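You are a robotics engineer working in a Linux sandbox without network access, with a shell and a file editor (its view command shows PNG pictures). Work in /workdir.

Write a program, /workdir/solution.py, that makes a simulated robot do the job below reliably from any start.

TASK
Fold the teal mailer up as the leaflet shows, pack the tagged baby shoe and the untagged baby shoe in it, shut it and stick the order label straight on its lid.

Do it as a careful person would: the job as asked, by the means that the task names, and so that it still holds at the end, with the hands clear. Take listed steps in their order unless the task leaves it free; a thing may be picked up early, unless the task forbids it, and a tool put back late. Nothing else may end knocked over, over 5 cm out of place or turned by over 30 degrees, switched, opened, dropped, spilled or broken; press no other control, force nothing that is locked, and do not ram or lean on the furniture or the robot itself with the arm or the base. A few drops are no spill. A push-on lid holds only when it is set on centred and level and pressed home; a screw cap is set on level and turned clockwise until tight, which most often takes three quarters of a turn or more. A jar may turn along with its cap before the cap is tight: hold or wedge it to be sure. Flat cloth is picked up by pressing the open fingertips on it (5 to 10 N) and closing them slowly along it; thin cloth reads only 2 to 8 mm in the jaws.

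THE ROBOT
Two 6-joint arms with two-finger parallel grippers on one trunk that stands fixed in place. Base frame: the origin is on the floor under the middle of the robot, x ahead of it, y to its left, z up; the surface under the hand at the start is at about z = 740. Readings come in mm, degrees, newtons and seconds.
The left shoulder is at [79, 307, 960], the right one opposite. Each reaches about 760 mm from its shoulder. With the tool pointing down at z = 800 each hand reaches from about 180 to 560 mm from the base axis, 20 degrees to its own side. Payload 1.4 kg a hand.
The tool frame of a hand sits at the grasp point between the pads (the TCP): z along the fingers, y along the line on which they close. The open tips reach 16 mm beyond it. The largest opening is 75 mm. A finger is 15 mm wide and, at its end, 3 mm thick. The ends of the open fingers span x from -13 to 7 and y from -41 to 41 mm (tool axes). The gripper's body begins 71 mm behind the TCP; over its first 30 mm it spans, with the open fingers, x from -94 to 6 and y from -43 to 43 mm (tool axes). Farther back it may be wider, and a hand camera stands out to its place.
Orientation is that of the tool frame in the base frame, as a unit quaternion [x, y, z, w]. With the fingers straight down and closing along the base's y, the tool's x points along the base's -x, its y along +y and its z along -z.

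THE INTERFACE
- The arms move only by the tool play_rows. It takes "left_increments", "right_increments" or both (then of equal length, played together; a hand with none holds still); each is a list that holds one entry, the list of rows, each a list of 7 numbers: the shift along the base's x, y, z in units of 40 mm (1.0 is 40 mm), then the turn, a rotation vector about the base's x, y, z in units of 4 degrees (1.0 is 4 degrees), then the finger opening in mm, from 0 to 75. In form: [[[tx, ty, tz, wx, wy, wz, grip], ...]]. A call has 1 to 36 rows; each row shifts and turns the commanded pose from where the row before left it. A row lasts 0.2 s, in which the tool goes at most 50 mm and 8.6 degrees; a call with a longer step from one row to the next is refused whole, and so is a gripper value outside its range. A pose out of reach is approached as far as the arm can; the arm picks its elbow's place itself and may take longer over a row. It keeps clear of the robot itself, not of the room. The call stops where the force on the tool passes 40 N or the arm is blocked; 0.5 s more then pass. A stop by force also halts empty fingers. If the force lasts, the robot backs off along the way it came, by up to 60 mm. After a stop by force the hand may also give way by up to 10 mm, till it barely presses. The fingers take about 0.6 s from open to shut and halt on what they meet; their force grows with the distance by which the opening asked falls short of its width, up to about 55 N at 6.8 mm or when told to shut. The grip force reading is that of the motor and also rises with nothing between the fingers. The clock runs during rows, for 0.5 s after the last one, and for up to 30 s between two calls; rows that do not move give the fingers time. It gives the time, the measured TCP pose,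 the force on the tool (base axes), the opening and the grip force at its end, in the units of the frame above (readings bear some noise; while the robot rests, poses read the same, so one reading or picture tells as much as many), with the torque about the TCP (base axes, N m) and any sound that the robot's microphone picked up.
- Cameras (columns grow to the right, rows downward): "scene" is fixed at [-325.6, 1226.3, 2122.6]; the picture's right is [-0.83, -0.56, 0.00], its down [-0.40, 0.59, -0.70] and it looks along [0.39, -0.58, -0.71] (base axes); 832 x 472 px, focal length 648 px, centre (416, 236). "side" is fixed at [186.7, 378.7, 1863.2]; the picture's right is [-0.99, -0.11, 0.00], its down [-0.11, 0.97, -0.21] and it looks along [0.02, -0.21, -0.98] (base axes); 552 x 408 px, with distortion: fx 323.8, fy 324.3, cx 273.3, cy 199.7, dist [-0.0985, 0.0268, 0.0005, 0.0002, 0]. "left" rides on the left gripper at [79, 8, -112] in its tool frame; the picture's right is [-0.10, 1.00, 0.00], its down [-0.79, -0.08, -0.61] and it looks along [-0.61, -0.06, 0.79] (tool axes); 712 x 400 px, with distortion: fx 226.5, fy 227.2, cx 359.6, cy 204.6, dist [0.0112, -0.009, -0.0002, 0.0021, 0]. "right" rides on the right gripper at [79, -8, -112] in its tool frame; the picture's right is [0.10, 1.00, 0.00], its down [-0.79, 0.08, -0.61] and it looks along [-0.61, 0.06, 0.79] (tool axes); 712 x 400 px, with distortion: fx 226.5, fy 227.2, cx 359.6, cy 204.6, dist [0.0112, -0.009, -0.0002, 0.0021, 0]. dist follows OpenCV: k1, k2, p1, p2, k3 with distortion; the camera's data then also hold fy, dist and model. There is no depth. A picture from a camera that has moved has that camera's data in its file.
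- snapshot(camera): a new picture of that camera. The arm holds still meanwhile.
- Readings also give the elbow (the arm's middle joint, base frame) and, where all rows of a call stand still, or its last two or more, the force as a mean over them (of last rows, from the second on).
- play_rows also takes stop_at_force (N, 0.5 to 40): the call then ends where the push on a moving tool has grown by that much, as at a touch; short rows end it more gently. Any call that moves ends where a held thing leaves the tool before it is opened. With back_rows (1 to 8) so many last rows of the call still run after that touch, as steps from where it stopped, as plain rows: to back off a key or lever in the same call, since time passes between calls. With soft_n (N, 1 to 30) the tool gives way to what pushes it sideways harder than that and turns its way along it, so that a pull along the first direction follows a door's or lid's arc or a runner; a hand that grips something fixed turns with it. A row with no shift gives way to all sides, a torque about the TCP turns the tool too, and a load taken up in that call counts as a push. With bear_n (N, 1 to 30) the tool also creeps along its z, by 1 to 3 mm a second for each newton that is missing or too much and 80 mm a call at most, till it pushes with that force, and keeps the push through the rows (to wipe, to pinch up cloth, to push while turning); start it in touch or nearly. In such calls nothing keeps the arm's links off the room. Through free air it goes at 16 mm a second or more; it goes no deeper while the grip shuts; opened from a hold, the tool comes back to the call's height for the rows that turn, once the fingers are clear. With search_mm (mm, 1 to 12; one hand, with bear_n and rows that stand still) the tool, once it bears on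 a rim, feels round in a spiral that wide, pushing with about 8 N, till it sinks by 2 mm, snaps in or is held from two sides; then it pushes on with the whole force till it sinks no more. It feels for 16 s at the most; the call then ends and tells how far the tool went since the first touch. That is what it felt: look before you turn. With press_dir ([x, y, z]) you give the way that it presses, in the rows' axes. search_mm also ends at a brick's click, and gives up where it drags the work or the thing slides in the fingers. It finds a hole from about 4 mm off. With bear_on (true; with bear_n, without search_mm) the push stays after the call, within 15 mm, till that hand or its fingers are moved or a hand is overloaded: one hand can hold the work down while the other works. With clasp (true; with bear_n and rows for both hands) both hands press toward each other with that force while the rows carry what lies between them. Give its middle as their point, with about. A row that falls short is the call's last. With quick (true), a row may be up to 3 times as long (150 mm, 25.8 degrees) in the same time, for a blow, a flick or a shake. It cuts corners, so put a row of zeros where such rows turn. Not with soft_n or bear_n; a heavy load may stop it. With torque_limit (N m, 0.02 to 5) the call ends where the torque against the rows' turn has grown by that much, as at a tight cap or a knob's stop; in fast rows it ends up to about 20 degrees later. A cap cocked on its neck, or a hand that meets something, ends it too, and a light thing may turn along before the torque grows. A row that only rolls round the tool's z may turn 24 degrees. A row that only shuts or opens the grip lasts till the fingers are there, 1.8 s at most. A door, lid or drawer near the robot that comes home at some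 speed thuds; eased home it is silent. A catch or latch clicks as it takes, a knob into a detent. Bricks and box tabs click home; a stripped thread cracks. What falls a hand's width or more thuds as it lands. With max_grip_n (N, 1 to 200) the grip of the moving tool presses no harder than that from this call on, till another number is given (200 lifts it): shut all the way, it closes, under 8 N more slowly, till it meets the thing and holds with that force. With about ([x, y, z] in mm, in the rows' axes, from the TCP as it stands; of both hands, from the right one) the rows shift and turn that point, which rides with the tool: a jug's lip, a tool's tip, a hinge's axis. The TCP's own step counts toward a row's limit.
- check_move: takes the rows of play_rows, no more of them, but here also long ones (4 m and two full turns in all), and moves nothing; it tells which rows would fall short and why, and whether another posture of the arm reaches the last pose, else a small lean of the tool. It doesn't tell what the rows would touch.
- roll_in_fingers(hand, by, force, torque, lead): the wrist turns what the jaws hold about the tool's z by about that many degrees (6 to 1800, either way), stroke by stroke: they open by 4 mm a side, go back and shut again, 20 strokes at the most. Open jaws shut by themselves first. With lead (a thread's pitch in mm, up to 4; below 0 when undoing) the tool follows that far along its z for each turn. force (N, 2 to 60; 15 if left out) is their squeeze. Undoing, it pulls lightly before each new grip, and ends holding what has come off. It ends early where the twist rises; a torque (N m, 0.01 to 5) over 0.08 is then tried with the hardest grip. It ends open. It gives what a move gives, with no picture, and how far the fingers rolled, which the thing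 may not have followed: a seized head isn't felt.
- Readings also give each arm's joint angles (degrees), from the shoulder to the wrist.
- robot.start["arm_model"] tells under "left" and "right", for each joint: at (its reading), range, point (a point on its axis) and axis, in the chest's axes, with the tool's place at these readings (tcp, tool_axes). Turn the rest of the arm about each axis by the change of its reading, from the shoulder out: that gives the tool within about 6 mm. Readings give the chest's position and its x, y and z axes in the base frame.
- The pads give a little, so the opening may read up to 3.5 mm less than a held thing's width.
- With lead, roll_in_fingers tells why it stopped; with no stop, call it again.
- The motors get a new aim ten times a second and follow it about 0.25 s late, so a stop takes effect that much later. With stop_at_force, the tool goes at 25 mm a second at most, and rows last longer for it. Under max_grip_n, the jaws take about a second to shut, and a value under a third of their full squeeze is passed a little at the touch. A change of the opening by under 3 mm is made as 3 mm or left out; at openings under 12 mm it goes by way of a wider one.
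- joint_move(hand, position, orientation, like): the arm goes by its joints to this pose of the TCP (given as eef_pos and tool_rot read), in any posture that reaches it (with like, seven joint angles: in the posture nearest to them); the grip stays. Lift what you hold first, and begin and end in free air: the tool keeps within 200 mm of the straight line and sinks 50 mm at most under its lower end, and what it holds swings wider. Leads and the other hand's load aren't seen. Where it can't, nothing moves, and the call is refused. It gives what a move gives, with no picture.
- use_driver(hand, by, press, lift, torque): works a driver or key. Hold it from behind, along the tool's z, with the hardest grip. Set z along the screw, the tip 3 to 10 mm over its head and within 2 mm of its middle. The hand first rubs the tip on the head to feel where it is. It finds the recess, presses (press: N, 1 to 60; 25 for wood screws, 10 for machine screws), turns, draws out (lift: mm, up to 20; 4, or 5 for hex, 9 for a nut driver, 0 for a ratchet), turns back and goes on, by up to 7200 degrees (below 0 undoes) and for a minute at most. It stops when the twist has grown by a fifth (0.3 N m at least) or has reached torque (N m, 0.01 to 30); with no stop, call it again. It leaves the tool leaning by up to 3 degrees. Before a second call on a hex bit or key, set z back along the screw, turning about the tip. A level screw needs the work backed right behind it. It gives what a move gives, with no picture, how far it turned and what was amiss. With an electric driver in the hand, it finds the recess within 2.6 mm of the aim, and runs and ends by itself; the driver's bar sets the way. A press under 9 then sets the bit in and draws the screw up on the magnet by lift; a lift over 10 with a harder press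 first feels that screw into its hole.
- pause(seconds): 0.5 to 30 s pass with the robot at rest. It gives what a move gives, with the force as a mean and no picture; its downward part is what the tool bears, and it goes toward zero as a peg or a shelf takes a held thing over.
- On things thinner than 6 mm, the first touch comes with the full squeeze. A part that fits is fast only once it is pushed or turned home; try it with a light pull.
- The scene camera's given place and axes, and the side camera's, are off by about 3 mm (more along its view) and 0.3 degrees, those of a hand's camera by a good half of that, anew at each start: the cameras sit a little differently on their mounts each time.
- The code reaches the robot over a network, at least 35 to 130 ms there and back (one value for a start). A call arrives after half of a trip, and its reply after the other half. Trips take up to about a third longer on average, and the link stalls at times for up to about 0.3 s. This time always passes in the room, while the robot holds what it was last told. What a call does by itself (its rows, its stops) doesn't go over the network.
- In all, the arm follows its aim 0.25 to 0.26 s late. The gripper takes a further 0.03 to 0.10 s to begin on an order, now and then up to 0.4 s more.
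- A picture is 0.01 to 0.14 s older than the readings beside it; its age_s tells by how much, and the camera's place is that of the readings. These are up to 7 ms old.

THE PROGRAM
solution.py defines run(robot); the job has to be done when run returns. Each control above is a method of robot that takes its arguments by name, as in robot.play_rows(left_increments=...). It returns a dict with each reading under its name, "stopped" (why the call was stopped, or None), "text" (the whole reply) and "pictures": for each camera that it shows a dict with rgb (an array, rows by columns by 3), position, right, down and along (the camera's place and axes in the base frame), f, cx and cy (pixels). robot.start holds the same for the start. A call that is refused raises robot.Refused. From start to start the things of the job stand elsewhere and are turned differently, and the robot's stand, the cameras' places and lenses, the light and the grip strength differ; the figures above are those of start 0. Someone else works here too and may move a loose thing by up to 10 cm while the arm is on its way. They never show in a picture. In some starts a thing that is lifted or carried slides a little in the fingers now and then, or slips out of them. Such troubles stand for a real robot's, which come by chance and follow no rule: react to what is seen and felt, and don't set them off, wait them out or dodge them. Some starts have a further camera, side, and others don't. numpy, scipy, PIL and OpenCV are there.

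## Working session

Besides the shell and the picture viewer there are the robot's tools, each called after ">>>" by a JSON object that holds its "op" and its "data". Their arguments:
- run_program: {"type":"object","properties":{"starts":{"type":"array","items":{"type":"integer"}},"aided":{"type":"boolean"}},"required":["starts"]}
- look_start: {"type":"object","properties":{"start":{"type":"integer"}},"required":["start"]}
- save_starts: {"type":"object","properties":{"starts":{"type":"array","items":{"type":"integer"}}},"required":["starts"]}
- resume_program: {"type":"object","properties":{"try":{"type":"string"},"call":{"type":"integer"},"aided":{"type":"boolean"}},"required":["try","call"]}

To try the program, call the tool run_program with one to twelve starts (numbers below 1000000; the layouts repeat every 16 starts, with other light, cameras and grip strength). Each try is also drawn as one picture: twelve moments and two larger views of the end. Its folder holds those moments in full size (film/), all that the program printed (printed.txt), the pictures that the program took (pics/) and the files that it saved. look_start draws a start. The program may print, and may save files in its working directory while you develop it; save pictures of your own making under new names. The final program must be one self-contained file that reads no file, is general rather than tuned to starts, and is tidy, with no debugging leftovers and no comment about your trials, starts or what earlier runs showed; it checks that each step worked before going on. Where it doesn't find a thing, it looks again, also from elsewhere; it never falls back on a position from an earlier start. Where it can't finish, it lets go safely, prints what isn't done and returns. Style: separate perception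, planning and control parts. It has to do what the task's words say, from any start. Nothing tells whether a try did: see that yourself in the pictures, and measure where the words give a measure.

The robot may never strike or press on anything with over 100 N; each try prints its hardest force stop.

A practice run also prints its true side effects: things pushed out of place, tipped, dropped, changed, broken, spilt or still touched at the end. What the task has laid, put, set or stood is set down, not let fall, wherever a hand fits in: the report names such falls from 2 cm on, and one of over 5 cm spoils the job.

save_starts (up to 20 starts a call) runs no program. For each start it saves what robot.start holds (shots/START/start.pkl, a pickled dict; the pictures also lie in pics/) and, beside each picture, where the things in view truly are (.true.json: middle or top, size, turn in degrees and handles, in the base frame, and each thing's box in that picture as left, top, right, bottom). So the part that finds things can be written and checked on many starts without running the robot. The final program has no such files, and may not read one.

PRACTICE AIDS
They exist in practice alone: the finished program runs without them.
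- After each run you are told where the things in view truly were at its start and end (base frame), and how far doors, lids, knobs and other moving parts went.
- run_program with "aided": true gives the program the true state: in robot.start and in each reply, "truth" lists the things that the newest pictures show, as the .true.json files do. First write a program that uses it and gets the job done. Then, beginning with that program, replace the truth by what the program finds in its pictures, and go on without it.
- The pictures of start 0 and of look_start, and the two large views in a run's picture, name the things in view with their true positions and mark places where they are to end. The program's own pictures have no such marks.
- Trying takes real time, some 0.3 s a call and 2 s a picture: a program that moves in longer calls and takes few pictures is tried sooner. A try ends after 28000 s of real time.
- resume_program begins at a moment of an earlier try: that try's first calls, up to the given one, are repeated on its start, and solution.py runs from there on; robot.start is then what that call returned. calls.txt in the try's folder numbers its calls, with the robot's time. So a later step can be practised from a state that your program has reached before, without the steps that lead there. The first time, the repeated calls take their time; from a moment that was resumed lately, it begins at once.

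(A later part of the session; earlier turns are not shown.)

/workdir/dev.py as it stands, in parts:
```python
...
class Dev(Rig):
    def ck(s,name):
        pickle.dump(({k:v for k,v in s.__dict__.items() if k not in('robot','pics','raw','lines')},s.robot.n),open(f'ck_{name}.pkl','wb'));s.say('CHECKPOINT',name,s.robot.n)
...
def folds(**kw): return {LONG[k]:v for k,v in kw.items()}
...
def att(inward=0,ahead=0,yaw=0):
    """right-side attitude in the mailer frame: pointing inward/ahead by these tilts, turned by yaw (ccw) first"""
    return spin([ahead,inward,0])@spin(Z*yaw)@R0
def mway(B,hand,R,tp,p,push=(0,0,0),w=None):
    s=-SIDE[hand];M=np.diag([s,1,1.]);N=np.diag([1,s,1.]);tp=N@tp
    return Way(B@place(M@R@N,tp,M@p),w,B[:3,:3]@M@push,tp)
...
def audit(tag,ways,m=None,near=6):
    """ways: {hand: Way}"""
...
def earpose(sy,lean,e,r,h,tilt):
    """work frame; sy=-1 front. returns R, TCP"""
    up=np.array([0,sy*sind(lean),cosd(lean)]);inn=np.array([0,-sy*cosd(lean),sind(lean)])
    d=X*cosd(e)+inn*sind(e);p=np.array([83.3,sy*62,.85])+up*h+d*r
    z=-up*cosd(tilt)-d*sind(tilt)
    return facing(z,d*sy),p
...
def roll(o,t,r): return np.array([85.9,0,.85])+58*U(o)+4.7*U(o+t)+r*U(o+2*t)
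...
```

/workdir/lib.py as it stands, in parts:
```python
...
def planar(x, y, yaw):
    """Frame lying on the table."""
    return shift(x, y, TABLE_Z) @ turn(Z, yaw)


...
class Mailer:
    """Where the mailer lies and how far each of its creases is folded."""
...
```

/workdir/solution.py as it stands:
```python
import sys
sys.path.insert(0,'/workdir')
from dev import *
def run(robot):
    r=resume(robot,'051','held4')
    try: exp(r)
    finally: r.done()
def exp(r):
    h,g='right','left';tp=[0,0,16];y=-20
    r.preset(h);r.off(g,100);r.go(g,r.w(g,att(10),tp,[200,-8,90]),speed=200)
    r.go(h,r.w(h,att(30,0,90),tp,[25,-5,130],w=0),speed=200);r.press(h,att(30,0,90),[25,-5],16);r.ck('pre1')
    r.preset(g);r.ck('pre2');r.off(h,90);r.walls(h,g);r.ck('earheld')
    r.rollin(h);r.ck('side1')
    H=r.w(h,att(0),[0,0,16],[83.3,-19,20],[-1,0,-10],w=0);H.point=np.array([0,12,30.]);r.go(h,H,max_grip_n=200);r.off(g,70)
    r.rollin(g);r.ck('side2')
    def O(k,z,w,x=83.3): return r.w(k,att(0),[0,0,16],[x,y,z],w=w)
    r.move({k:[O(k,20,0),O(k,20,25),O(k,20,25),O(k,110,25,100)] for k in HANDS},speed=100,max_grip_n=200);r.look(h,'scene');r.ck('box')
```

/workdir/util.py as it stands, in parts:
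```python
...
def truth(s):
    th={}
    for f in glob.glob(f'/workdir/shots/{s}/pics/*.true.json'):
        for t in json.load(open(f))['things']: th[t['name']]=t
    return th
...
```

```bash
cd /workdir && cat src/d_control.py dry.py lg.sh
```

```text
# =============================================================================
# Control
# =============================================================================

class Way:
    """A waypoint: tool pose, finger opening and the force (N) that a point of the tool is to exert."""

    def __init__(self, tool=None, opening=None, push=(0, 0, 0), point=(0, 0, 16)):
        self.tool, self.opening = tool, opening
        self.push, self.point = np.asarray(push, float), np.asarray(point, float)


def pushing_torque(hand, tool, point, push):
    """Joint torques for a push, lessened where the soft joints would trail the command too far."""
    q = inverse(hand, tool)
    torque = joint_torque(hand, q, point, push)
    lead = gap(forward(hand, q), forward(hand, q + torque / Arm.STIFFNESS))[0]
    return torque * min(1.0, Arm.LONGEST_LEAD / (lead + 1e-6))


class Arm:
    """What is known of one arm: its model, its readings and what it was last told."""

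    FRICTION = np.array([0.3, 0.4, 0.35, 0.38, 0.44, 0.38])
    FRICTION_PER_LOAD = np.array([0.04, 0.055, 0.06, 0.15, 0.25, 0.15])
    STIFFNESS = np.radians([80.0, 80.0, 80.0, 10.0, 10.0, 10.0])
    LONGEST_LEAD = 92.0

    def __init__(self, hand, start):
        self.hand = hand
        self.reading = start
        tool = pose(np.array(start["arm_model"][hand]["tool_axes"]).T, start[hand + "_eef_pos"])
        self.model = ArmModel(hand, invert(tool) @ Picture(start["pictures"][hand]).pose)
        self.opening = min(75.0, self.width)
        self.rebase()

    def read_pose(self):
        return pose(Rotation.from_quat(self.reading[self.hand + "_tool_rot"]).as_matrix(),
                    self.reading[self.hand + "_eef_pos"])

    def posture(self):
        q = inverse(self.hand, self.read_pose())
        return q, gravity_torque(self.hand, q), q - inverse(self.hand, self.command)

    @property
    def tool(self):
        """Where the fingers truly are."""
        return self.model.tool(self.posture())

    @property
    def goal(self):
        """Where the fingers were last sent."""
        return self.model.tool((self.aim, gravity_torque(self.hand, self.aim), 0.0))

    @property
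    def width(self):
        return self.reading[self.hand + "_width"]

    @property
    def force(self):
        return np.array(self.reading[self.hand + "_force"])

    def command_for(self, q, opening, torque):
        """Commanded pose that sends the joints to q with this torque, their friction made up for."""
        self.slack = np.clip(self.slack + (q - self.aim) / 0.2, -1, 1)
        self.trim = self.trim * np.exp(-np.abs(q - self.aim) / 8)
        self.aim, self.opening, self.torque = q, opening, torque
        friction = self.FRICTION + self.FRICTION_PER_LOAD * np.abs(torque - gravity_torque(self.hand, q))
        wanted = q + friction * self.slack + self.trim + torque / self.STIFFNESS
        return forward(self.hand, np.clip(wanted, JOINT_RANGE[:, 0] + 0.5, JOINT_RANGE[:, 1] - 0.5))

    def row_to(self, command):
        step = (command[:3, 3] - self.command[:3, 3]) / 40
        twist = spin_vector(command[:3, :3] @ self.command[:3, :3].T) / 4
        self.command = command
        return [float(v) for v in (*step, *twist, np.clip(self.opening, 0, 75))]

    def rebase(self):
        """After a stop the robot's command is where the arm stands."""
        self.command = self.read_pose()
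        self.aim = self.posture()[0]
        self.trim, self.slack, self.torque = np.zeros((3, 6))


class Rig:
    """Both arms: moves through true poses, and pictures with true camera poses."""

    def __init__(self, robot):
        self.robot = robot
        self.arms = {hand: Arm(hand, robot.start) for hand in HANDS}
        self.cameras = list(robot.start["pictures"])

    def __getitem__(self, hand):
        return self.arms[hand]

    def take(self, reply):
        for arm in self.arms.values():
            arm.reading = reply
        return reply

    def snapshot(self, camera):
        picture = Picture(self.robot.snapshot(camera=camera)["pictures"][camera])
        if camera in HANDS:
            picture.taken_by(self[camera])
        return picture

    def play(self, tracks, **options):
        """Plays lists of (joint angles, opening, torque), one per hand. False if the robot stopped early."""
        rows = {hand: [] for hand in tracks}
        for steps in zip(*tracks.values()):
            legs = {hand: (self[hand].command, self[hand].command_for(*step)) for hand, step in zip(tracks, steps)}
            count = int(np.ceil((np.array([gap(*leg) for leg in legs.values()]) / (49.0, 8.5)).max() + 1e-9))
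            for hand, leg in legs.items():
                rows[hand] += [self[hand].row_to(blend(*leg, (i + 1) / count)) for i in range(count)]
        for first in range(0, len(next(iter(rows.values()))), 36):
            batch = {hand + "_increments": [rows[hand][first:first + 36]] for hand in rows}
            reply = self.take(self.robot.play_rows(**batch, **options))
            if reply["stopped"] or "out of reach" in reply["text"]:
                for hand in HANDS if reply["stopped"] else tracks:
                    self[hand].rebase()
                return False
        return True

    def move(self, paths, speed=100.0, **options):
        """Goes through waypoints, each a tool pose or a Way; the hands keep in step."""
        tracks = {hand: [] for hand in paths}
        last = {hand: (self[hand].goal, self[hand].opening, self[hand].torque) for hand in paths}
        for index in range(max(len(path) for path in paths.values())):
            ends = dict(last)
            for hand, path in paths.items():
                if index < len(path):
                    way = path[index] if isinstance(path[index], Way) else Way(path[index])
                    tool = last[hand][0] if way.tool is None else way.tool
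                    ends[hand] = (tool, last[hand][1] if way.opening is None else way.opening,
                                  pushing_torque(hand, tool, way.point, way.push))
            gaps = np.array([(*gap(last[hand][0], ends[hand][0]),
                              np.abs((ends[hand][2] - last[hand][2]) / Arm.STIFFNESS).max())
                             for hand in paths]).max(axis=0)
            count = int(max(1, np.ceil(gaps / (0.2 * speed, min(6.0, 0.08 * speed), 1.5)).max()))
            for hand in paths:
                for t in np.arange(1, count + 1) / count:
                    q = self[hand].model.joints(blend(last[hand][0], ends[hand][0], t))
                    if joint_margin(q) < -3:
                        raise Failed(f"the {hand} hand cannot reach where it is needed")
                    tracks[hand].append((q, *(a + t * (b - a) for a, b in zip(last[hand][1:], ends[hand][1:]))))
            last = ends
        return self.play(tracks, **options)

    def go(self, hand, *path, speed=100.0, **options):
        return self.move({hand: path}, speed, **options)

    def grip(self, hand, opening, **options):
        self.play({hand: [(self[hand].aim, opening, self[hand].torque)] * 2}, **options)
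        return self[hand].width

    def settle(self, *hands, within=1.0, tries=4):
        """Trims the commands of free hands until they rest where they were sent."""
        for _ in range(tries):
            off = [self[hand] for hand in hands if gap(self[hand].tool, self[hand].goal)[0] > within]
            if not off:
                break
            for arm in off:
                error = arm.aim - arm.posture()[0]
                behind = error * arm.slack > 0
                arm.trim = np.clip(arm.trim + np.where(behind, 0.9, 0.3) * error, -2.0, 2.0)
                arm.slack = np.where(np.abs(error) > 0.12, np.sign(error), arm.slack)
            self.play({arm.hand: [(arm.aim, arm.opening, arm.torque)] for arm in off})
"""kinematic dry run of solution.py: python3 dry.py [start]"""
import sys,os,runpy
sys.path.insert(0,'/workdir')
import dev
from dev import *
from util import load,truth
class Fake:
    Refused=RuntimeError
    def __init__(s,n):
        s.start=load(n);s.start['truth']=list(truth(n).values());s.r={k:v for k,v in s.start.items() if k.startswith(('left_','right_'))};s.t=0
        s.cmd={h:pose(Rotation.from_quat(s.start[h+'_tool_rot']).as_matrix(),s.start[h+'_eef_pos']) for h in HANDS};s.worst={}
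    def reply(s): return dict(s.r,stopped=None,text='',clock=s.t,truth=s.start['truth'],pictures=s.start['pictures'])
    def snapshot(s,camera): return s.reply()
    def pause(s,seconds): return s.reply()
    def play_rows(s,**k):
        for h in HANDS:
            for row in k.get(h+'_increments',[[]])[0]:
                assert np.linalg.norm(row[:3])*40<=50*(3 if k.get('quick') else 1) and np.linalg.norm(row[3:6])*4<=8.6*(3 if k.get('quick') else 1),('row too long',row)
                s.t+=.2
        for h in HANDS:
            a=s.rig[h];q=a.aim;T=forward(h,q);s.r[h+'_eef_pos']=T[:3,3];s.r[h+'_tool_rot']=Rotation.from_matrix(T[:3,:3]).as_quat();s.r[h+'_width']=a.opening
        return s.reply()
F=Fake(int(sys.argv[1]) if len(sys.argv)>1 else 3)
play=Rig.play;W={}
def checked(s,tracks,**o):
    F.rig=s
    import traceback
    line=[f.lineno for f in traceback.extract_stack() if f.filename.endswith('solution.py')][-1]
    for i in range(len(next(iter(tracks.values())))):
        S={};v={}
        for h in HANDS:
            q,w,tq=tracks[h][i] if h in tracks else (s[h].aim,s[h].opening,s[h].torque)
            qt=q+s[h].model.joint_error(s[h].model.params,gravity_torque(h,q),0.);S[h]=arm_spheres(h,qt,w)
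            if h in tracks: v['mg'+h[0]]=(joint_margin(q+tq/Arm.STIFFNESS),6);v['tab'+h[0]]=((S[h][46:,2]-S[h][46:,3]).min()-740,6);v['xmin'+h[0]]=((S[h][:-7,0]-S[h][:-7,3]).min(),130)
        v['hh']=(clearance(*S.values()),15)
        for k,(x,lim) in v.items():
            if x<lim: W[line,k]=min(W.get((line,k),1e9),x)
    return play(s,tracks,**o)
Rig.play=checked
Dev.done=lambda s:None;Dev.ck=lambda s,n:None;Dev.say=lambda s,*a:s.lines.append('')
_look=Dev.look
def look(s,*a,**k):
    _look(s,*a,**k);s.ang={}
Dev.look=look;Dev.resync=lambda s:None
os.chdir('/workdir/tmp')
try: runpy.run_path('/workdir/solution.py')['run'](F)
finally: print('dry: time',round(F.t),{f'L{l} {k}':round(v) for (l,k),v in W.items()})
#!/bin/bash
# log of the newest run; optional regex of angle keys to keep
f=$(ls -d /workdir/runs/* | tail -1)/log.txt
python3 - "$f" "$1" <<'P'
import sys,re,ast
for l in open(sys.argv[1]):
    l=l.rstrip()
    if l.startswith('LOOK') and '{' in l:
        a,b=l.split('{',1);d=ast.literal_eval('{'+b)
        l=a.replace('.0','')+' '.join(f'{k}={v}' for k,v in sorted(d.items()) if not sys.argv[2] or re.fullmatch(sys.argv[2],k))
    print(l)
P
date +%T
```

```bash
cd /workdir && cat > tmp/aud.py <<'E'
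import sys;sys.path.insert(0,'/workdir')
from dev import *
B=planar(360,-10,-90)
st=dict(F=75,B=62,lid=-65,T=91,Lw=93,Rw=93,Lfe=78,Lbe=77,Rfe=78,Rbe=77,Ro=39,Rt=8,Ri=17)
m=Mailer(B,folds(**st));tp=np.array([0,0,16.])
W=lambda h,R,tp,p,w=0:mway(B,h,R,np.array(tp,float),np.array(p,float),np.zeros(3),w)
audit('old holder',{'right':W('right',att(30,0,90),tp,[25,-5,2])},m,25)
for t,x in((5,40),(10,35),(15,25)):
  for nm,lw in (('edge',W('left',att(10),tp,[165,-8,55],40)),('pull',W('left',att(-6),[0,0,0],roll(86,5,57)+[0,-8,0]))):
    audit(f'holder {t} {x} {nm}',{'right':W('right',att(t,0,0),tp,[x,-20,2]),'left':lw},m,25)
m=Mailer(B,folds(**st,Lo=39,Lt=8,Li=17))
def E(lean,a,up=0,dx=0):
    p=earpose(1,lean,79,23,55.2,0)[1];return W('left',att(18,a,90),[0,-39,16],p+[dx,0,up],75)
for t,x,yaw in((30,45,90),(20,45,90),(15,50,90),(10,55,90)):
    audit(f'FW {t} {x}',{'right':W('right',att(t,0,yaw),tp,[x,-62,28],45),'left':E(0,0,0,-4)},m,25)
E
python3 tmp/aud.py
```

```text
old holder | r q[ 36  34 117  10  66 -50] mg 58/58 tab 55 xmin 308 base:-1#0 Rfe:22#57 Rbe:24#49 Ri:-9#64
holder 5 40 edge | r q[ 36  43 100  35  86  36] mg 53/53 tab 81 xmin 228 base:1#23 Rbe:20#46 | l q[ 19  28 111  38  81  19] mg 50/50 tab 131 xmin 240  | hh 115
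holder 5 40 pull | r q[ 36  43 100  35  86  36] mg 53/53 tab 81 xmin 228 base:1#23 Rbe:20#46 | l q[36 37 84 63 95 36] mg 25/25 tab 183 xmin 240  | hh 8
holder 10 35 edge | r q[ 35  41 103  30  82  35] mg 58/58 tab 78 xmin 228 base:1#23 Rbe:15#46 | l q[ 19  28 111  38  81  19] mg 50/50 tab 131 xmin 240  | hh 128
holder 10 35 pull | r q[ 35  41 103  30  82  35] mg 58/58 tab 78 xmin 228 base:1#23 Rbe:15#46 | l q[36 37 84 63 95 36] mg 25/25 tab 183 xmin 240  | hh 20
holder 15 25 edge | r q[ 34  41 105  26  78  35] mg 62/62 tab 74 xmin 228 base:1#23 Rfe:23#49 Rbe:12#46 | l q[ 19  28 111  38  81  19] mg 50/50 tab 131 xmin 240  | hh 134
holder 15 25 pull | r q[ 34  41 105  26  78  35] mg 62/62 tab 74 xmin 228 base:1#23 Rfe:23#49 Rbe:12#46 | l q[36 37 84 63 95 36] mg 25/25 tab 183 xmin 240  | hh 26
FW 30 45 | r q[ 39  21 132   8  67 -47] mg 43/43 tab 81 xmin 251 F:6#3 Rfe:17#4 Ri:11#65 | l q[ 35  28 109  32  75 -53] mg 56/56 tab 136 xmin 300 Lfe:1#23 Lbe:2#1 | hh 33
FW 20 45 | r q[ 43  24 124  18  76 -45] mg 51/51 tab 105 xmin 251 F:7#3 Rfe:23#3 Ri:17#65 | l q[ 35  28 109  32  75 -53] mg 56/56 tab 136 xmin 300 Lfe:1#23 Lbe:2#1 | hh 13
FW 15 50 | r q[ 45  26 120  23  79 -44] mg 55/55 tab 109 xmin 251 F:7#3 Rfe:21#3 | l q[ 35  28 109  32  75 -53] mg 56/56 tab 136 xmin 300 Lfe:1#23 Lbe:2#1 | hh 8
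FW 10 55 | r q[ 46  28 117  28  83 -44] mg 58/58 tab 110 xmin 251 F:7#11 Rfe:20#3 | l q[ 35  28 109  32  75 -53] mg 56/56 tab 136 xmin 300 Lfe:1#23 Lbe:2#1 | hh 2
```

```bash
cd /workdir && sed -i 's/r.go(h,r.w(h,att(30,0,90),tp,\[25,-5,130\],w=0),speed=200);r.press(h,att(30,0,90),\[25,-5\],16)/r.go(h,r.w(h,att(15),tp,[25,-30,130],w=0),speed=200);r.press(h,att(15),[25,-30],16)/' solution.py && sed -i "s/    r.preset(g);r.ck('pre2');r.off(h,90)/    r.preset(g);r.ck('pre2');r.off(h,110)/" solution.py && python3 - <<'E'
s=open('/workdir/solution.py').read()
s=s.replace("r.ck('pre2');","r.ck('pre2');assert not r.ang or r.ang['Lo']>25 and r.ang['Ro']>25;").replace("r.ck('side1')","r.ck('side1');assert not r.ang or r.ang['Ri']>80")
open('/workdir/solution.py','w').write(s)
E
cat solution.py; python3 dry.py
```

```text
import sys
sys.path.insert(0,'/workdir')
from dev import *
def run(robot):
    r=resume(robot,'051','held4')
    try: exp(r)
    finally: r.done()
def exp(r):
    h,g='right','left';tp=[0,0,16];y=-20
    r.preset(h);r.off(g,100);r.go(g,r.w(g,att(10),tp,[200,-8,90]),speed=200)
    r.go(h,r.w(h,att(15),tp,[25,-30,130],w=0),speed=200);r.press(h,att(15),[25,-30],16);r.ck('pre1')
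    r.preset(g);r.ck('pre2');assert not r.ang or r.ang['Lo']>25 and r.ang['Ro']>25;r.off(h,110);r.walls(h,g);r.ck('earheld')
    r.rollin(h);r.ck('side1');assert not r.ang or r.ang['Ri']>80
    H=r.w(h,att(0),[0,0,16],[83.3,-19,20],[-1,0,-10],w=0);H.point=np.array([0,12,30.]);r.go(h,H,max_grip_n=200);r.off(g,70)
    r.rollin(g);r.ck('side2')
    def O(k,z,w,x=83.3): return r.w(k,att(0),[0,0,16],[x,y,z],w=w)
    r.move({k:[O(k,20,0),O(k,20,25),O(k,20,25),O(k,110,25,100)] for k in HANDS},speed=100,max_grip_n=200);r.look(h,'scene');r.ck('box')
dry: time 79 {'L15 hh': 5}
```

>>> {"op": "resume_program", "data": {"try": "051_start3", "call": 196, "aided": true}}

```text
start 3: the program ran to its end; ended at 411 s after 87 calls; force stops 0; side effects: none; picture: runs/064_start3/film.png
truly, at the start (base frame, mm): teal mailer middle [431.0, -43.0, 741.0], turned -87.0 degrees; tagged baby shoe middle [430.0, 258.0, 761.0], turned 87.0 degrees; teal mailer inside top [435.0, -43.0, 742.0], turned -87.0 degrees; untagged baby shoe middle [610.0, 205.0, 761.0], turned -59.0 degrees; order label middle [542.0, -427.0, 815.0], turned -55.0 degrees; teal mailer right front ear middle [347.0, -159.0, 741.0], turned to -0.0 degrees (shut 90.0, open 0.0); teal mailer left front ear middle [335.0, 63.0, 741.0], turned to -0.0 degrees (shut 90.0, open 0.0); teal mailer right wall top middle [439.0, -189.0, 741.0], turned to 0.0 degrees (shut 90.0, open 0.0); teal mailer right outer wall middle [437.0, -158.0, 741.0], turned to 0.0 degrees (shut 90.0, open 0.0); teal mailer right inner wall middle [440.0, -220.0, 741.0], turned to 0.0 degrees (shut 90.0, open 0.0); teal mailer left wall top middle [423.0, 103.0, 741.0], turned to 0.0 degrees (shut 90.0, open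 0.0); teal mailer left inner wall middle [421.0, 134.0, 741.0], turned to 0.0 degrees (shut 90.0, open 0.0); teal mailer left outer wall middle [425.0, 72.0, 741.0], turned to 0.0 degrees (shut 90.0, open 0.0); teal mailer front wall middle [340.0, -48.0, 741.0], turned to 0.0 degrees (shut 90.0, open 0.0); teal mailer right back ear middle [526.0, -149.0, 741.0], turned to 0.0 degrees (shut 90.0, open 0.0); teal mailer left back ear middle [514.0, 73.0, 741.0], turned to 0.0 degrees (shut 90.0, open 0.0)
truly, at the end (base frame, mm): teal mailer middle [369.0, -24.0, 741.0], turned -87.0 degrees; tagged baby shoe middle [430.0, 258.0, 761.0], turned 87.0 degrees; teal mailer inside top [373.0, -24.0, 742.0], turned -87.0 degrees; untagged baby shoe middle [610.0, 205.0, 761.0], turned -59.0 degrees; order label middle [542.0, -427.0, 815.0], turned -55.0 degrees; teal mailer right wall top middle [373.0, -107.0, 799.0], turned to 87.3 degrees (shut 90.0, open 0.0); teal mailer right outer wall middle [374.0, -110.0, 770.0], turned to 89.5 degrees (shut 90.0, open 0.0); teal mailer right inner wall middle [373.0, -105.0, 771.0], turned to 91.9 degrees (shut 90.0, open 0.0); teal mailer right front ear middle [340.0, -109.0, 768.0], turned to 89.6 degrees (shut 90.0, open 0.0); teal mailer left front ear middle [331.0, 60.0, 768.0], turned to 85.0 degrees (shut 90.0, open 0.0); teal mailer right back ear middle [411.0, -105.0, 771.0], turned to 89.5 degrees (shut 90.0, open 0.0); teal mailer left back ear middle [403.0, 71.0, 771.0], turned to 69.4 degrees (shut 90.0, open 0.0); teal mailer left inner wall middle [360.0, 146.0, 770.0], turned to 6.1 degrees (shut 90.0, open 0.0); teal mailer left outer wall middle [363.0, 91.0, 746.0], turned to 10.3 degrees (shut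 90.0, open 0.0); teal mailer left wall top middle [361.0, 121.0, 753.0], turned to 19.1 degrees (shut 90.0, open 0.0); teal mailer front wall middle [308.0, -27.0, 770.0], turned to 91.0 degrees (shut 90.0, open 0.0)
truly, parts that move: teal mailer right front ear turns from 90 (shut) to 0 (open) degrees: -0 at the start, -0 to 90 on the way, 89.6 at the end; teal mailer left front ear turns from 90 (shut) to 0 (open) degrees: -0 at the start, -0 to 90.7 on the way, 85 at the end; teal mailer right wall top turns from 90 (shut) to 0 (open) degrees: 0 at the start, -0.6 to 89.4 on the way, 87.3 at the end; teal mailer right outer wall turns from 90 (shut) to 0 (open) degrees: 0 at the start, 0 to 90.4 on the way, 89.5 at the end; teal mailer right inner wall turns from 90 (shut) to 0 (open) degrees: 0 at the start, 0 to 101.3 on the way, 91.9 at the end; teal mailer left wall top turns from 90 (shut) to 0 (open) degrees: 0 at the start, 0 to 45.5 on the way, 19.1 at the end; teal mailer left inner wall turns from 90 (shut) to 0 (open) degrees: 0 at the start, 0 to 20.6 on the way, 6.1 at the end; teal mailer left outer wall turns from 90 (shut) to 0 (open) degrees: 0 at the start, 0 to 82.8 on the way, 10.3 at the end
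```

```bash
cd /workdir && ./lg.sh 'F|B|[LR][^w]*'
```

```text
edge [213.4  -9.6  -0.9] [203.9  -9.3  -0.2] r0 57.7 r 55.2 a 66.3
LOOK 0  [352, -25, 741] -88 tilt 0 B=63.7 F=77.5 Lbe=76.9 Lfe=78.5 Lo=0.7 Lt=0.8 Rbe=77.1 Rfe=77.7 Ri=36.1 Ro=6.9 Rt=23.6
LOOK 1  [352, -25, 741] -88 tilt 0 B=63.6 F=77.5 Lbe=76.9 Lfe=78.5 Lo=0.7 Lt=0.8 Rbe=77.1 Rfe=77.7 Ri=14.7 Rt=7.9
LOOK 2  [352, -25, 741] -88 tilt 0 B=63.6 F=77.5 Lbe=76.9 Lfe=78.5 Lo=0.7 Lt=0.8 Rbe=77.1 Rfe=77.7 Ri=35.9 Ro=25.7 Rt=24.3
w 1.1
LOOK 3  [352, -25, 741] -88 tilt 0 B=63.6 F=77.5 Lbe=76.9 Lfe=78.5 Lo=0.7 Lt=0.8 Rbe=77.1 Rfe=77.7 Ri=36.0 Ro=25.0 Rt=26.2
LOOK 4  [352, -25, 741] -88 tilt 0 B=61.6 F=74.1 Lbe=76.9 Lfe=78.5 Lo=0.7 Lt=0.8 Rbe=86.1 Rfe=87.4 Ri=7.1 Ro=83.2 Rt=5.9
LOOK 6  [352, -25, 741] -88 tilt 0 B=61.6 F=74.1 Lbe=76.9 Lfe=78.5 Lo=0.7 Lt=0.8 Rbe=77.3 Rfe=77.9 Ri=15.1 Ro=38.5 Rt=9.7
CHECKPOINT pre1 222
edge [214.8  -9.1   1.2] [204.6  -7.    1.4] r0 58.4 r 57.0 a 68.9
LOOK 7  [352, -25, 741] -88 tilt 0 B=61.6 F=74.1 Lbe=76.9 Lfe=78.4 Li=20.5 Lo=9.8 Lt=38.0 Rbe=77.3 Rfe=77.9 Ro=38.5 Rt=9.7
LOOK 8  [352, -25, 741] -88 tilt 0 B=61.5 F=74.1 Lbe=76.9 Lfe=78.4 Li=5.8 Lt=14.5 Rbe=77.3 Rfe=77.9 Ro=38.5 Rt=9.7
LOOK 9  [352, -25, 741] -88 tilt 0 B=61.5 F=74.1 Lbe=76.9 Lfe=78.4 Li=20.6 Lo=23.3 Lt=41.0 Rbe=77.3 Rfe=77.9 Ro=38.5 Rt=9.7
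w 1.0
LOOK 10  [352, -25, 741] -88 tilt 0 B=61.5 F=74.1 Lbe=76.9 Lfe=78.4 Li=19.0 Lo=22.6 Lt=45.5 Rbe=77.3 Rfe=77.9 Ro=38.5 Rt=9.7
LOOK 11  [352, -25, 741] -88 tilt 0 B=59.9 F=72.4 Lbe=85.7 Lfe=87.1 Li=1.3 Lo=82.8 Lt=12.2 Rbe=77.3 Rfe=77.9 Ro=38.5 Rt=9.7
LOOK 13  [352, -25, 741] -88 tilt 0 B=59.9 F=72.4 Lfe=78.5 Li=6.1 Lo=38.1 Lt=19.1 Rbe=77.3 Rfe=77.9 Ri=15.1 Ro=38.4 Rt=9.7
CHECKPOINT pre2 241
w 1.3
LOOK 14  [369, -22, 741] -87 tilt 0 F=89.8 Lbe=76.7 Lfe=86.3 Li=6.1 Lo=35.1 Lt=19.1 Rbe=77.1 Rfe=86.1 Ri=15.1 Ro=33.8 Rt=9.7
LOOK 16  [369, -22, 741] -87 tilt 0 F=90.0 Lbe=76.6 Lfe=86.5 Li=6.1 Lo=35.1 Lt=19.1 Rbe=77.1 Rfe=86.3 Ri=15.1 Ro=33.8 Rt=9.7
CHECKPOINT over 252
[92.1 38.2 55.7]
LOOK 17  [369, -22, 741] -87 tilt 0 F=90.0 Lbe=69.2 Lfe=79.5 Li=6.1 Lo=0.3 Lt=19.1 Rbe=88.5 Rfe=86.2 Ro=32.6 Rt=9.7
LOOK 18  [369, -22, 741] -87 tilt 0 B=91.6 F=90.0 Lbe=69.2 Lfe=79.7 Li=6.1 Lo=0.3 Lt=19.1 Rfe=86.3 Ri=15.1 Ro=32.6
CHECKPOINT earheld 258
[ 59.1 -21.2  88.6] [58.1  0.  92.2]
LOOK 20  [369, -22, 741] -87 tilt 0 F=90.2 Lbe=69.2 Lfe=80.0 Li=6.1 Lo=0.4 Lt=19.1 Rbe=90.0 Rfe=90.0 Ri=27.1 Ro=90.4 Rt=19.4
[ 86.  -18.8  25.3]
LOOK 21  [369, -22, 741] -87 tilt 0 F=90.4 Lbe=69.2 Lfe=80.3 Li=6.1 Lo=1.3 Lt=19.1 Rbe=90.0 Rfe=90.0 Ri=76.8 Ro=90.4 Rt=89.4
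w 8.8 7.6 [ 81.4 -19.1  24.9]
LOOK 22  [369, -22, 741] -87 tilt 0 F=90.5 Lbe=69.2 Lfe=80.3 Li=6.1 Lo=1.3 Lt=19.1 Rbe=89.8 Rfe=89.8 Ri=101.3 Ro=90.3 Rt=74.1
6.3 [ 85.  -17.4   6.1]
LOOK 23  [369, -22, 741] -87 tilt 0 F=90.5 Lbe=69.2 Lfe=80.3 Li=6.1 Lo=1.3 Lt=19.1 Rbe=89.6 Rfe=89.6 Ri=93.3 Ro=89.6 Rt=87.2
CHECKPOINT side1 268
[ 57.8 -16.7  91.4] [58.1  0.  92.2]
LOOK 25  [369, -23, 741] -87 tilt 0 B=90.4 F=90.4 Lbe=69.4 Lfe=87.0 Li=6.1 Lo=4.0 Lt=19.1 Rfe=89.6 Ri=93.2 Ro=90.0 Rt=87.4
[ 84.1 -21.9  17.7]
LOOK 26  [369, -23, 741] -87 tilt 0 F=90.4 Lbe=69.4 Lfe=90.7 Li=6.1 Lo=5.0 Lt=19.1 Rbe=89.6 Rfe=89.6 Ri=93.2 Ro=89.9 Rt=87.4
w 1.3 31.1 [ 82.7 -19.7  22.7]
LOOK 27  [369, -24, 741] -87 tilt 0 F=90.4 Lbe=69.4 Lfe=90.1 Li=6.1 Lo=5.2 Lt=19.1 Rbe=89.6 Rfe=89.6 Ri=92.9 Ro=90.0 Rt=87.6
1.3 [ 83.2 -19.3  20.9]
LOOK 28  [369, -24, 741] -87 tilt 0 F=91.4 Lbe=69.4 Lfe=89.9 Li=6.1 Lo=5.5 Lt=19.1 Rbe=89.6 Rfe=89.6 Ri=93.0 Ro=90.0 Rt=87.5
CHECKPOINT side2 280
LOOK 30  [369, -24, 741] -87 tilt 0 F=91.0 Lbe=69.4 Lfe=85.0 Li=6.1 Lo=10.3 Lt=19.1 Rbe=89.5 Rfe=89.6 Ri=91.9 Ro=89.5 Rt=87.3
CHECKPOINT box 283
CHECKPOINT last 283
17:03:02
```

```bash
cd /workdir && cat runs/059*/log.txt | cut -c1-330 | tail -22; cat runs/064*/printed.txt | tail -5; grep -n -i "click\|heard" runs/06*/log.txt runs/05*/log.txt | cut -c1-200
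```

```text
6.2 17.6
LOOK 0  [369.0, -21.0, 741.0] -88.0 tilt 0 {'Ri': 107.1, 'Ro': 89.8, 'Rfe': 89.6, 'Rt': 73.1, 'Rbe': 89.6, 'Lfe': 79.2, 'Lbe': 72.5, 'Lt': 0.7, 'F': 90.5, 'Li': 0.5}
6.2 [ 82.6 -18.6  25.7]
LOOK 1  [369.0, -21.0, 741.0] -88.0 tilt 0 {'Ri': 106.9, 'Ro': 89.8, 'Rfe': 89.6, 'Rt': 73.3, 'Rbe': 89.6, 'Lfe': 79.2, 'Lbe': 72.5, 'Lt': 0.7, 'F': 90.5, 'Li': 0.5}
  ! 369.0 None ['heard: click, click'] [-1.1, 1.5, 8.8] [0.8, 0.5, 19.3]
6.2 [ 83.3 -18.6  23.3]
LOOK 2  [369.0, -21.0, 741.0] -88.0 tilt 0 {'Ri': 90.7, 'Ro': 89.6, 'Rfe': 89.6, 'Rt': 89.8, 'Rbe': 89.6, 'Lfe': 79.2, 'Lbe': 72.5, 'Lt': 0.7, 'F': 90.6, 'Li': 0.5}
CHECKPOINT slid 262
LOOK 4  [369.0, -21.0, 741.0] -88.0 tilt 0 {'Rfe': 89.6, 'Ri': 90.7, 'Ro': 89.5, 'Rt': 88.6, 'Lfe': 79.3, 'Rbe': 89.6, 'Lbe': 72.6, 'F': 90.7, 'Lt': 0.7, 'Li': 0.5}
LOOK 5  [369.0, -21.0, 741.0] -88.0 tilt 0 {'Rt': 88.6, 'Lfe': 79.3, 'Lbe': 72.6, 'Ri': 90.7, 'Ro': 89.5, 'Rfe': 89.6, 'Lt': 0.7, 'Rbe': 89.6, 'Li': 0.5, 'F': 90.7}
CHECKPOINT side1 267
CHECKPOINT last 267
runs/059_start3/log.txt:5:  ! 369.0 None ['heard: click, click'] [-1.1, 1.5, 8.8] [0.8, 0.5, 19.3]
```

```bash
cd /workdir
cat util.py; python3 - <<'E'
import sys;sys.path.insert(0,'/workdir')
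from util import *
for n in (0,3,8):
    T=truth(n)
    for k,v in T.items():
        if not k.startswith('teal mailer '): print(n,k,{a:b for a,b in v.items() if a not in('name',)})
E
```

```text
import numpy as np, cv2, json, pickle, glob
from scipy.spatial.transform import Rotation as Rot
def load(s): return pickle.load(open(f'/workdir/shots/{s}/start.pkl','rb'))
def truth(s):
    th={}
    for f in glob.glob(f'/workdir/shots/{s}/pics/*.true.json'):
        for t in json.load(open(f))['things']: th[t['name']]=t
    return th
def K(p): return np.array([[p['f'],0,p['cx']],[0,p.get('fy',p['f']),p['cy']],[0,0,1.]])
def D(p): return np.array(p.get('dist',[0,0,0,0,0]),float)
def Rc(p): return np.array([p['right'],p['down'],p['along']],float).T
def ray(p,uv):
    n=cv2.undistortPoints(np.array(uv,float).reshape(-1,1,2),K(p),D(p)).reshape(-1,2)
    d=np.c_[n,np.ones(len(n))]@Rc(p).T
    return d/np.linalg.norm(d,axis=1,keepdims=True)
def proj(p,X):
    Xc=(np.asarray(X,float).reshape(-1,3)-np.array(p['position']))@Rc(p)
    x=Xc[:,0]/Xc[:,2];y=Xc[:,1]/Xc[:,2];k1,k2,p1,p2,k3=D(p);r2=x*x+y*y
    s=1+k1*r2+k2*r2*r2+k3*r2**3
    xd=x*s+2*p1*x*y+p2*(r2+2*x*x);yd=y*s+p1*(r2+2*y*y)+2*p2*x*y
    return np.c_[p['f']*xd+p['cx'],p.get('fy',p['f'])*yd+p['cy']]
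def tri(ps,uvs):
    A=np.zeros((3,3));b=np.zeros(3)
    for p,uv in zip(ps,uvs):
        d=ray(p,uv)[0];M=np.eye(3)-np.outer(d,d);A+=M;b+=M@np.array(p['position'])
    return np.linalg.solve(A,b)
def onz(p,uv,z):
    d=ray(p,uv);o=np.array(p['position']);return o+d*((z-o[2])/d[:,2])[:,None]
def ortho(p,z,x0=0,x1=900,y0=-650,y1=750,res=2.):
    X,Y=np.meshgrid(np.arange(x1,x0,-res),np.arange(y1,y0,-res),indexing='ij')
    uv=proj(p,np.c_[X.ravel(),Y.ravel(),np.full(X.size,z)]).astype(np.float32)
    return cv2.remap(p['rgb'],uv[:,0].reshape(X.shape),uv[:,1].reshape(X.shape),cv2.INTER_LINEAR)
def loadpic(path):
    p=json.load(open(path[:-4]+'.json'));p['rgb']=cv2.imread(path)[:,:,::-1].copy();return p
def save(path,rgb): cv2.imwrite(path,np.ascontiguousarray(rgb[:,:,::-1]))
0 teal mailer {'centre': [402.0, 170.0, 741.0], 'size': [171.0, 124.0, 2.0], 'yaw': -19.0, 'tilt': 0, 'foot_top_z': [740.0, 742.0], 'box': [181, 144, 272, 230]}
0 tagged baby shoe {'centre': [294.0, 445.0, 761.0], 'size': [111.0, 41.0, 41.0], 'yaw': -178.0, 'tilt': 0, 'foot_top_z': [740.0, 781.0], 'box': [369, 58, 402, 147]}
0 untagged baby shoe {'centre': [370.0, 556.0, 761.0], 'size': [111.0, 41.0, 41.0], 'yaw': -126.0, 'tilt': 0, 'foot_top_z': [740.0, 781.0], 'box': [431, 124, 495, 167]}
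0 order label {'centre': [259.0, -203.0, 815.0], 'size': [60.0, 85.0, 0.0], 'yaw': -98.0, 'tilt': 0, 'foot_top_z': [814.0, 816.0], 'box': [-39, 195, -28, 207]}
3 teal mailer {'centre': [431.0, -43.0, 741.0], 'size': [171.0, 124.0, 2.0], 'yaw': -87.0, 'tilt': 0, 'foot_top_z': [740.0, 742.0], 'box': [207, 136, 331, 208]}
3 tagged baby shoe {'centre': [430.0, 258.0, 761.0], 'size': [111.0, 41.0, 41.0], 'yaw': 87.0, 'tilt': 0, 'foot_top_z': [740.0, 781.0], 'box': [427, 163, 498, 197]}
3 untagged baby shoe {'centre': [610.0, 205.0, 761.0], 'size': [111.0, 41.0, 41.0], 'yaw': -59.0, 'tilt': 0, 'foot_top_z': [740.0, 781.0], 'box': [387, 237, 428, 272]}
3 order label {'centre': [542.0, -427.0, 815.0], 'size': [60.0, 85.0, 0.0], 'yaw': -55.0, 'tilt': 0, 'foot_top_z': [814.0, 816.0], 'box': [49, 234, 99, 271]}
8 teal mailer {'centre': [482.0, 32.0, 741.0], 'size': [171.0, 124.0, 2.0], 'yaw': -59.0, 'tilt': 0, 'foot_top_z': [740.0, 742.0], 'box': [138, 187, 227, 253]}
8 tagged baby shoe {'centre': [656.0, 234.0, 762.0], 'size': [111.0, 41.0, 41.0], 'yaw': -101.0, 'tilt': 4, 'foot_top_z': [738.0, 787.0]}
8 untagged baby shoe {'centre': [458.0, 330.0, 761.0], 'size': [111.0, 41.0, 41.0], 'yaw': -96.0, 'tilt': 0, 'foot_top_z': [740.0, 781.0], 'box': [279, 203, 331, 222]}
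8 order label {'centre': [488.0, -315.0, 815.0], 'size': [60.0, 85.0, 0.0], 'yaw': -90.0, 'tilt': 0, 'foot_top_z': [814.0, 816.0], 'box': [-1, 237, 48, 265]}
8 label feeder {'centre': [529.0, -314.0, 777.0], 'size': [120.0, 118.0, 75.0], 'yaw': -90.0, 'tilt': 0, 'foot_top_z': [740.0, 815.0], 'box': [1, 226, 103, 280]}
```

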